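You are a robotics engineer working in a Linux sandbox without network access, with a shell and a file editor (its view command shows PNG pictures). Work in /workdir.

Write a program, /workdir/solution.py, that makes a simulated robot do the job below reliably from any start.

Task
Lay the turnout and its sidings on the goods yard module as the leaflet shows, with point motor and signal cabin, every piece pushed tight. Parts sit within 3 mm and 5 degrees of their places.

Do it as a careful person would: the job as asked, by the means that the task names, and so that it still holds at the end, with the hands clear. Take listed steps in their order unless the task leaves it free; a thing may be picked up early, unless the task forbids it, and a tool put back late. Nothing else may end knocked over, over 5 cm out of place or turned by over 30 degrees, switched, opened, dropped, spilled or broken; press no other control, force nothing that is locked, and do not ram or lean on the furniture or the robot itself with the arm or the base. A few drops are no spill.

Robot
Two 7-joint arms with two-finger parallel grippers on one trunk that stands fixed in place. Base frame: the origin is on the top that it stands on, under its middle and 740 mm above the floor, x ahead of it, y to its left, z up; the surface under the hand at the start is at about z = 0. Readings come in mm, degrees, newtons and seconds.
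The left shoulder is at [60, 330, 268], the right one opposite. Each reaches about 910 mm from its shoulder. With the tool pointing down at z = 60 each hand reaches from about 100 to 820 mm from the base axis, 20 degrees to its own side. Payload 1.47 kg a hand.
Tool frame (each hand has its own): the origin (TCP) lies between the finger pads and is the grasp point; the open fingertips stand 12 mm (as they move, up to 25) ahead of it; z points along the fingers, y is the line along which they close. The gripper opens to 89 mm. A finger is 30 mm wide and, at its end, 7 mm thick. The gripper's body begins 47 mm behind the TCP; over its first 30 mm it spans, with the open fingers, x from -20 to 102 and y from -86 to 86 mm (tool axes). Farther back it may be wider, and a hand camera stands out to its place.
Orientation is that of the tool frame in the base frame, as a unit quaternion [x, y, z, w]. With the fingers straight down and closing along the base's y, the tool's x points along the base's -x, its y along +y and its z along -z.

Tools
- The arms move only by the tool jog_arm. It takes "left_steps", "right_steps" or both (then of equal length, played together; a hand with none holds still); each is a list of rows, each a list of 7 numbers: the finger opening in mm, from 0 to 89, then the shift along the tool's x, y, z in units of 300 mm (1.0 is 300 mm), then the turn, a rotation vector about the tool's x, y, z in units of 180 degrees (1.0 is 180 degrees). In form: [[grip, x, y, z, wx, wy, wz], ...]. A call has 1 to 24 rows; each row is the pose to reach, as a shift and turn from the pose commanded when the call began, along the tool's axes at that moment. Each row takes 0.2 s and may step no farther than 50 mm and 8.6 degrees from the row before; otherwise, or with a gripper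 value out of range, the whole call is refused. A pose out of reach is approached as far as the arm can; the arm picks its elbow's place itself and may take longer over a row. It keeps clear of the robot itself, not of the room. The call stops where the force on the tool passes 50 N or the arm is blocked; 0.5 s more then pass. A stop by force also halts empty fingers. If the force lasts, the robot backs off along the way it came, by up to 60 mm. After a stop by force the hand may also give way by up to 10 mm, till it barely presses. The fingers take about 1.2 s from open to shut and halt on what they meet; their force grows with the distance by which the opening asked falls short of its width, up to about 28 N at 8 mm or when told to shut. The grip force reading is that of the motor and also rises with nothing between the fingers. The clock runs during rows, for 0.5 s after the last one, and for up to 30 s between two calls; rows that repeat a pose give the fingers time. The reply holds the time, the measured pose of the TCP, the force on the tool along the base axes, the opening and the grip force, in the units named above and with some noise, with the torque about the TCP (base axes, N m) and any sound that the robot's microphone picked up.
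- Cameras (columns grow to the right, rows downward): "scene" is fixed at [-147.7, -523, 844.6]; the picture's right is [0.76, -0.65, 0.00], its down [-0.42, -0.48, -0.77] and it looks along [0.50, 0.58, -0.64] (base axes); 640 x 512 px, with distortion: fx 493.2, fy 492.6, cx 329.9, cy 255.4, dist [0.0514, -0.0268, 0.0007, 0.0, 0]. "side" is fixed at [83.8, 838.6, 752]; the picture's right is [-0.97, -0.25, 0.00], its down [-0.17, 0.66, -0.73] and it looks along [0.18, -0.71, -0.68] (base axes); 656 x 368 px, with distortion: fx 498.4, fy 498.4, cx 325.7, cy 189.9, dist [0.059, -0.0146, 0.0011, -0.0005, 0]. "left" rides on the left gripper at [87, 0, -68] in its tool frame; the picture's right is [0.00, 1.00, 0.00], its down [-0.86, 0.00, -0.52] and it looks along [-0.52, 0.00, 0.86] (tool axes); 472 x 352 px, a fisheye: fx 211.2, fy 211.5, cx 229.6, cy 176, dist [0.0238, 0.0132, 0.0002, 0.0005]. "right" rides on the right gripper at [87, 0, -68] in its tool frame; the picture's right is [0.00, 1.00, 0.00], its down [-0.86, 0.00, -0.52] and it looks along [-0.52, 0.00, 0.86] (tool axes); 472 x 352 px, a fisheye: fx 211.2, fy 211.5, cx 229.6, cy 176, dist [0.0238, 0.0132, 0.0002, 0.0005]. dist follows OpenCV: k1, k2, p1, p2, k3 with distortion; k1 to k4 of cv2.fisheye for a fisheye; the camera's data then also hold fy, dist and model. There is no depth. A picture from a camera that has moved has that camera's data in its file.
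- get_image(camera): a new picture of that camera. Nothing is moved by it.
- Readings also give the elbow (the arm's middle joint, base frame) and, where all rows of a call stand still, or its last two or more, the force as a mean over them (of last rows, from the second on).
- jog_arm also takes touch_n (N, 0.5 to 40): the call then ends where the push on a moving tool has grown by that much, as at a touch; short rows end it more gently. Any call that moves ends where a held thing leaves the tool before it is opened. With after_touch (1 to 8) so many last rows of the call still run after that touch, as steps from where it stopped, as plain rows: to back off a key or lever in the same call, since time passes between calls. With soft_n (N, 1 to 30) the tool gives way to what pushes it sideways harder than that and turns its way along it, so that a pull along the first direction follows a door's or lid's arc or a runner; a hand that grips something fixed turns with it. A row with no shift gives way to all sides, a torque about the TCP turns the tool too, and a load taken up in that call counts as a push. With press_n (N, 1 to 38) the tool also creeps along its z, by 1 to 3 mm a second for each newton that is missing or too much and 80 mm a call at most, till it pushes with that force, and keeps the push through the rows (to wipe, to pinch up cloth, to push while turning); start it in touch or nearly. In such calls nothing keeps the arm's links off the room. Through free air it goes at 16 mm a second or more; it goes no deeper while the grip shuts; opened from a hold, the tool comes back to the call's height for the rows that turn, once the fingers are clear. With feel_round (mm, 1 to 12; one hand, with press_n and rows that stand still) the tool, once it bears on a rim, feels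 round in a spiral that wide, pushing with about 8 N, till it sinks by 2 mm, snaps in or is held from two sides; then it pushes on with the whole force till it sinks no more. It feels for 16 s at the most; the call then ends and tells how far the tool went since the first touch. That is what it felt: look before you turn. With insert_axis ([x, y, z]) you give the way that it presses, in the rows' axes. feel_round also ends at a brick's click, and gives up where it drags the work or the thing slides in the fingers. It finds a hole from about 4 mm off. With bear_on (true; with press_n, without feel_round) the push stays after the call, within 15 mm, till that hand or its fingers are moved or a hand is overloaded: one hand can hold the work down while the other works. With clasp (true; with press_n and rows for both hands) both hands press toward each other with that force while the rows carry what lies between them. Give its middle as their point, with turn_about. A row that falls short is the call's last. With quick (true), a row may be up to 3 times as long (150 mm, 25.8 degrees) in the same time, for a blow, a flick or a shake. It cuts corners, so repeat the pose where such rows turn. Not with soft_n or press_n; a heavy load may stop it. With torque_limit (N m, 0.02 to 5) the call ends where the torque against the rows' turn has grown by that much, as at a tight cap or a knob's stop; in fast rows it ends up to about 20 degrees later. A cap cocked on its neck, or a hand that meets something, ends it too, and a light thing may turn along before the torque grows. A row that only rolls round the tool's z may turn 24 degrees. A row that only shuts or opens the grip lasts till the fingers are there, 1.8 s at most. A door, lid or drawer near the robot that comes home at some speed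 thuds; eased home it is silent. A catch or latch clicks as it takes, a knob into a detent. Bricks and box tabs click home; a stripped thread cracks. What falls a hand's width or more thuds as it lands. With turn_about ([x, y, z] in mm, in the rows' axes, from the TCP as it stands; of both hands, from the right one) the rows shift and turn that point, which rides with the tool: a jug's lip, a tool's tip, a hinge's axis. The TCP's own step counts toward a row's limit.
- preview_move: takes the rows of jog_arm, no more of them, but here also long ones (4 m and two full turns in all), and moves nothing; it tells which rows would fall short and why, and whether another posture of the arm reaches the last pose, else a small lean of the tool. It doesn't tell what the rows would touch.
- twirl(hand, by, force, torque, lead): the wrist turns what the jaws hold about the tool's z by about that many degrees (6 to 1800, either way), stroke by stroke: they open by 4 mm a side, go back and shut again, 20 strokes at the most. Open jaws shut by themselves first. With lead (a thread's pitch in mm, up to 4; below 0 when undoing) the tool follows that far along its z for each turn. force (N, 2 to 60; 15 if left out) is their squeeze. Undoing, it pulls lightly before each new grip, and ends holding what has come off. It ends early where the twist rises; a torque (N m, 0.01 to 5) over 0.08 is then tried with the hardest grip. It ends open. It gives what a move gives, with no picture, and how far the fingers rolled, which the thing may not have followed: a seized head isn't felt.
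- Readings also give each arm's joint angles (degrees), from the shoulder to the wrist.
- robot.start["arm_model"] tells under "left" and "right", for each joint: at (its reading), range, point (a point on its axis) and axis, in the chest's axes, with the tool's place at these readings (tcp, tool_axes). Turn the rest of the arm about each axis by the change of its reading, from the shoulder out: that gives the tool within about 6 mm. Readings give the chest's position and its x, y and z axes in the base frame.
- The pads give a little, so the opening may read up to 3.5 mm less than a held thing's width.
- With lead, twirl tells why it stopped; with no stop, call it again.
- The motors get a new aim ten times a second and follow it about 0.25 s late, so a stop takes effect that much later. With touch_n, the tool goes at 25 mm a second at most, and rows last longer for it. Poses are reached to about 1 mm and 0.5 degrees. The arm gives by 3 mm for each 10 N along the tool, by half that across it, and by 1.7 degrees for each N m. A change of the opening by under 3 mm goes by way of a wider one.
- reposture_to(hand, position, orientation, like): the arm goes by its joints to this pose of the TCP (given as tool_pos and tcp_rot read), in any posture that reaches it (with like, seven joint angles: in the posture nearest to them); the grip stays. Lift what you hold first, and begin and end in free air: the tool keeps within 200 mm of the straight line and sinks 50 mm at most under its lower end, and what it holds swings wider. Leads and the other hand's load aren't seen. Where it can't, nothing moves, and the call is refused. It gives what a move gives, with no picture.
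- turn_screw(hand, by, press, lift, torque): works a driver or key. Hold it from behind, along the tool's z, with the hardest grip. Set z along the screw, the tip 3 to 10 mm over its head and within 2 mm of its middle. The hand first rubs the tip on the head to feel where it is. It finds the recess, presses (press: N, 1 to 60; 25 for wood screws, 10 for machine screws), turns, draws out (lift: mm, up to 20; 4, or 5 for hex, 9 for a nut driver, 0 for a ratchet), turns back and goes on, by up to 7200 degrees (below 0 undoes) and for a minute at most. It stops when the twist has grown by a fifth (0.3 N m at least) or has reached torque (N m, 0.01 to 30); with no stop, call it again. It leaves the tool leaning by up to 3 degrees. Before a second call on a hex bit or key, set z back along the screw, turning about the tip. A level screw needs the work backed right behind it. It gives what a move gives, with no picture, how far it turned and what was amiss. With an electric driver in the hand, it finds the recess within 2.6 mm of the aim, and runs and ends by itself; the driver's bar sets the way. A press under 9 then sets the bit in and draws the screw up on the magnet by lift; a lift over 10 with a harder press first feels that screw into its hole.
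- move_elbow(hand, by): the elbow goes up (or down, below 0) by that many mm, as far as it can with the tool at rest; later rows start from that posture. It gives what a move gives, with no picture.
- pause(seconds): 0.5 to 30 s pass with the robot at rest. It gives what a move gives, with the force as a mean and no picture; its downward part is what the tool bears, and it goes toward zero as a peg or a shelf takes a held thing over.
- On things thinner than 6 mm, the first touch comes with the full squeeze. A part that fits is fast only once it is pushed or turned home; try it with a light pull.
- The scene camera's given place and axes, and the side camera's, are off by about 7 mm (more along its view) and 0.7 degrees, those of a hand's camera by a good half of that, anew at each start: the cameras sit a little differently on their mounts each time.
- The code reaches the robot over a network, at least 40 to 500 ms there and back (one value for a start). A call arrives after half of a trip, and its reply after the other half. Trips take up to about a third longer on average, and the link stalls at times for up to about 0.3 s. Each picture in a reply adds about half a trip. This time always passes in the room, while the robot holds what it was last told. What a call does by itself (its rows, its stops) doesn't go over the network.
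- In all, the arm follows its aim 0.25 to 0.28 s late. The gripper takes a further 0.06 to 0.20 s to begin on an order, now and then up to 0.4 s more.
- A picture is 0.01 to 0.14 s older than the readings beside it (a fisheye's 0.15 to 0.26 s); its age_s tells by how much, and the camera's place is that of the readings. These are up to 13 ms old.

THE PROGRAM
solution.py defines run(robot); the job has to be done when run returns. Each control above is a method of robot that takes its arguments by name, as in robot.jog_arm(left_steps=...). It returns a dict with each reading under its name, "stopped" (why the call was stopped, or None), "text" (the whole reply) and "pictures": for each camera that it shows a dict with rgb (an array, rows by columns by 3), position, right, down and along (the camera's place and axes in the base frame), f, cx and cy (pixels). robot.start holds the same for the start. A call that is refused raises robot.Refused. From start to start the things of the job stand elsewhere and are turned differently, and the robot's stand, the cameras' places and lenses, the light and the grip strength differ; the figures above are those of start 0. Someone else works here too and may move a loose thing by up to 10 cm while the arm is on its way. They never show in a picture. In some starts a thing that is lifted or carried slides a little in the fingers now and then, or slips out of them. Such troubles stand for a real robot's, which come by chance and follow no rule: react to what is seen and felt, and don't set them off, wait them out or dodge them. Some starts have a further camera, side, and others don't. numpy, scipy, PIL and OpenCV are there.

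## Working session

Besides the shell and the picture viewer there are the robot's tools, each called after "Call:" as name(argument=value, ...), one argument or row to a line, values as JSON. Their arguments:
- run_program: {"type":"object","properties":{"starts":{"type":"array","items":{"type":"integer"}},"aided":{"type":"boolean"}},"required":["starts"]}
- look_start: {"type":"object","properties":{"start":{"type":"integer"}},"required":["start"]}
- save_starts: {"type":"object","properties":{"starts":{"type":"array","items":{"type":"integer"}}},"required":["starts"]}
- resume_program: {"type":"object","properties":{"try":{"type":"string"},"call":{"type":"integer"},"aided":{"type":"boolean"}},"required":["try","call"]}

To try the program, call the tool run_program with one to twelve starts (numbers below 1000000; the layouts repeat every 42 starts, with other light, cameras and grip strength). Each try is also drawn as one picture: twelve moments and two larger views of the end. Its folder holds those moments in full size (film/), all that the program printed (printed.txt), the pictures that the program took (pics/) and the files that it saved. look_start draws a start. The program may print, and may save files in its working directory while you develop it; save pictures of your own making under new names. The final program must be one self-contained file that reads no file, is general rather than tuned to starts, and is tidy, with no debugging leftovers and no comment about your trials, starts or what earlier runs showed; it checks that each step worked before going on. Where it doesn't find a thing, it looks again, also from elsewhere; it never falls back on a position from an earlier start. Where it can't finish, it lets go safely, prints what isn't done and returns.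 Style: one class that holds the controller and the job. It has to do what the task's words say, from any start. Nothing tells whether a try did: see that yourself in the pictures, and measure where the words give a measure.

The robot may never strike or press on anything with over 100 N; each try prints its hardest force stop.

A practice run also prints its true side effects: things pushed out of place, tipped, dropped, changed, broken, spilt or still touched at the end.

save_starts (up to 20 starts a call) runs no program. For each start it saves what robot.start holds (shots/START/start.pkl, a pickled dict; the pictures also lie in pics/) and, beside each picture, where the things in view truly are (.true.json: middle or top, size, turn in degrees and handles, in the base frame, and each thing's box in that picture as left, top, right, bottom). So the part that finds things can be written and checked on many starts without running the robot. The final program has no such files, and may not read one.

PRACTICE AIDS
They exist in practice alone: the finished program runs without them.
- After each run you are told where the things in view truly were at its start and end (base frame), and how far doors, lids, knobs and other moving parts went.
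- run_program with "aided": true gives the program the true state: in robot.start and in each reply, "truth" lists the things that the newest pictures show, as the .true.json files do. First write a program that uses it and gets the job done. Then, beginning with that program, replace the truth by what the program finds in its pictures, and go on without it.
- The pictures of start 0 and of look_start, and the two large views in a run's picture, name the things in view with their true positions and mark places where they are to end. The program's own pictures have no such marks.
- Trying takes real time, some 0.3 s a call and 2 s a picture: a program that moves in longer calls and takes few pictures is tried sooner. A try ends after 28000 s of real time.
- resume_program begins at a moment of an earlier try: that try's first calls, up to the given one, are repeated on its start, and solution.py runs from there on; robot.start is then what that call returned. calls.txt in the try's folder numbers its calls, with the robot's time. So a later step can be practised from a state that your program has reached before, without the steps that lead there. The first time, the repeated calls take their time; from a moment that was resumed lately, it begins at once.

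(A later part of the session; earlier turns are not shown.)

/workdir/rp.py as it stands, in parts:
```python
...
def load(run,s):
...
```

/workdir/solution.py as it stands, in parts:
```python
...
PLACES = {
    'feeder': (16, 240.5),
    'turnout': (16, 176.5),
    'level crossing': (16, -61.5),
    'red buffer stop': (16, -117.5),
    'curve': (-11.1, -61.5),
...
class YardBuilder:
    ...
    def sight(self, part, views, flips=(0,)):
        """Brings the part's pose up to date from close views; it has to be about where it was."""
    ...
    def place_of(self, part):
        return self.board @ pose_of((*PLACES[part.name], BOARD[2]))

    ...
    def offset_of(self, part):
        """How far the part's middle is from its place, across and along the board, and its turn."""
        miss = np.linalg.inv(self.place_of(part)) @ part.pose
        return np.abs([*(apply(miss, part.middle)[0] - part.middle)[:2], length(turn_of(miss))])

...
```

```bash
cd /workdir && OMP_NUM_THREADS=1 python - <<'E'
from rp import *
b,view,V,ns=load('runs/050_start420016',420016)
for n in PLACES: b.parts[n].pose=b.place_of(b.parts[n])
p=b.parts['red buffer stop'];b.sight(p,[view(n,45) for n in ns[-8:-6]],flips=(0,180));print('across, along (mm), turn (deg):',b.offset_of(p).round(2))
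E
cat runs/04[789]_*/printed.txt runs/050_*/printed.txt | sed -E 's/the (feeder|turnout|level crossing|red buffer stop|curve|concrete buffer stop|point motor|signal cabin)/PART/' | sort | uniq -c; grep -l slipped runs/04[789]_*/printed.txt runs/050_*/printed.txt | wc -l; md5sum solution.py
```

```text
across, along (mm), turn (deg): [0.6  0.03 0.5 ]
      2 Looking again: PART did not snap into its place.
      2 Looking again: PART is not where it was.
     11 Looking again: PART slipped out of the fingers.
      2 Looking again: a part has been moved.
      2 Looking again: found no way to PART.
      5 Looking again: the fingers did not close on PART as expected.
      2 Looking again: the fingers did not get down to PART.
     24 The goods yard is laid.
7
21c95fcfa6ec261ea73c5e3b637513bd  solution.py
```

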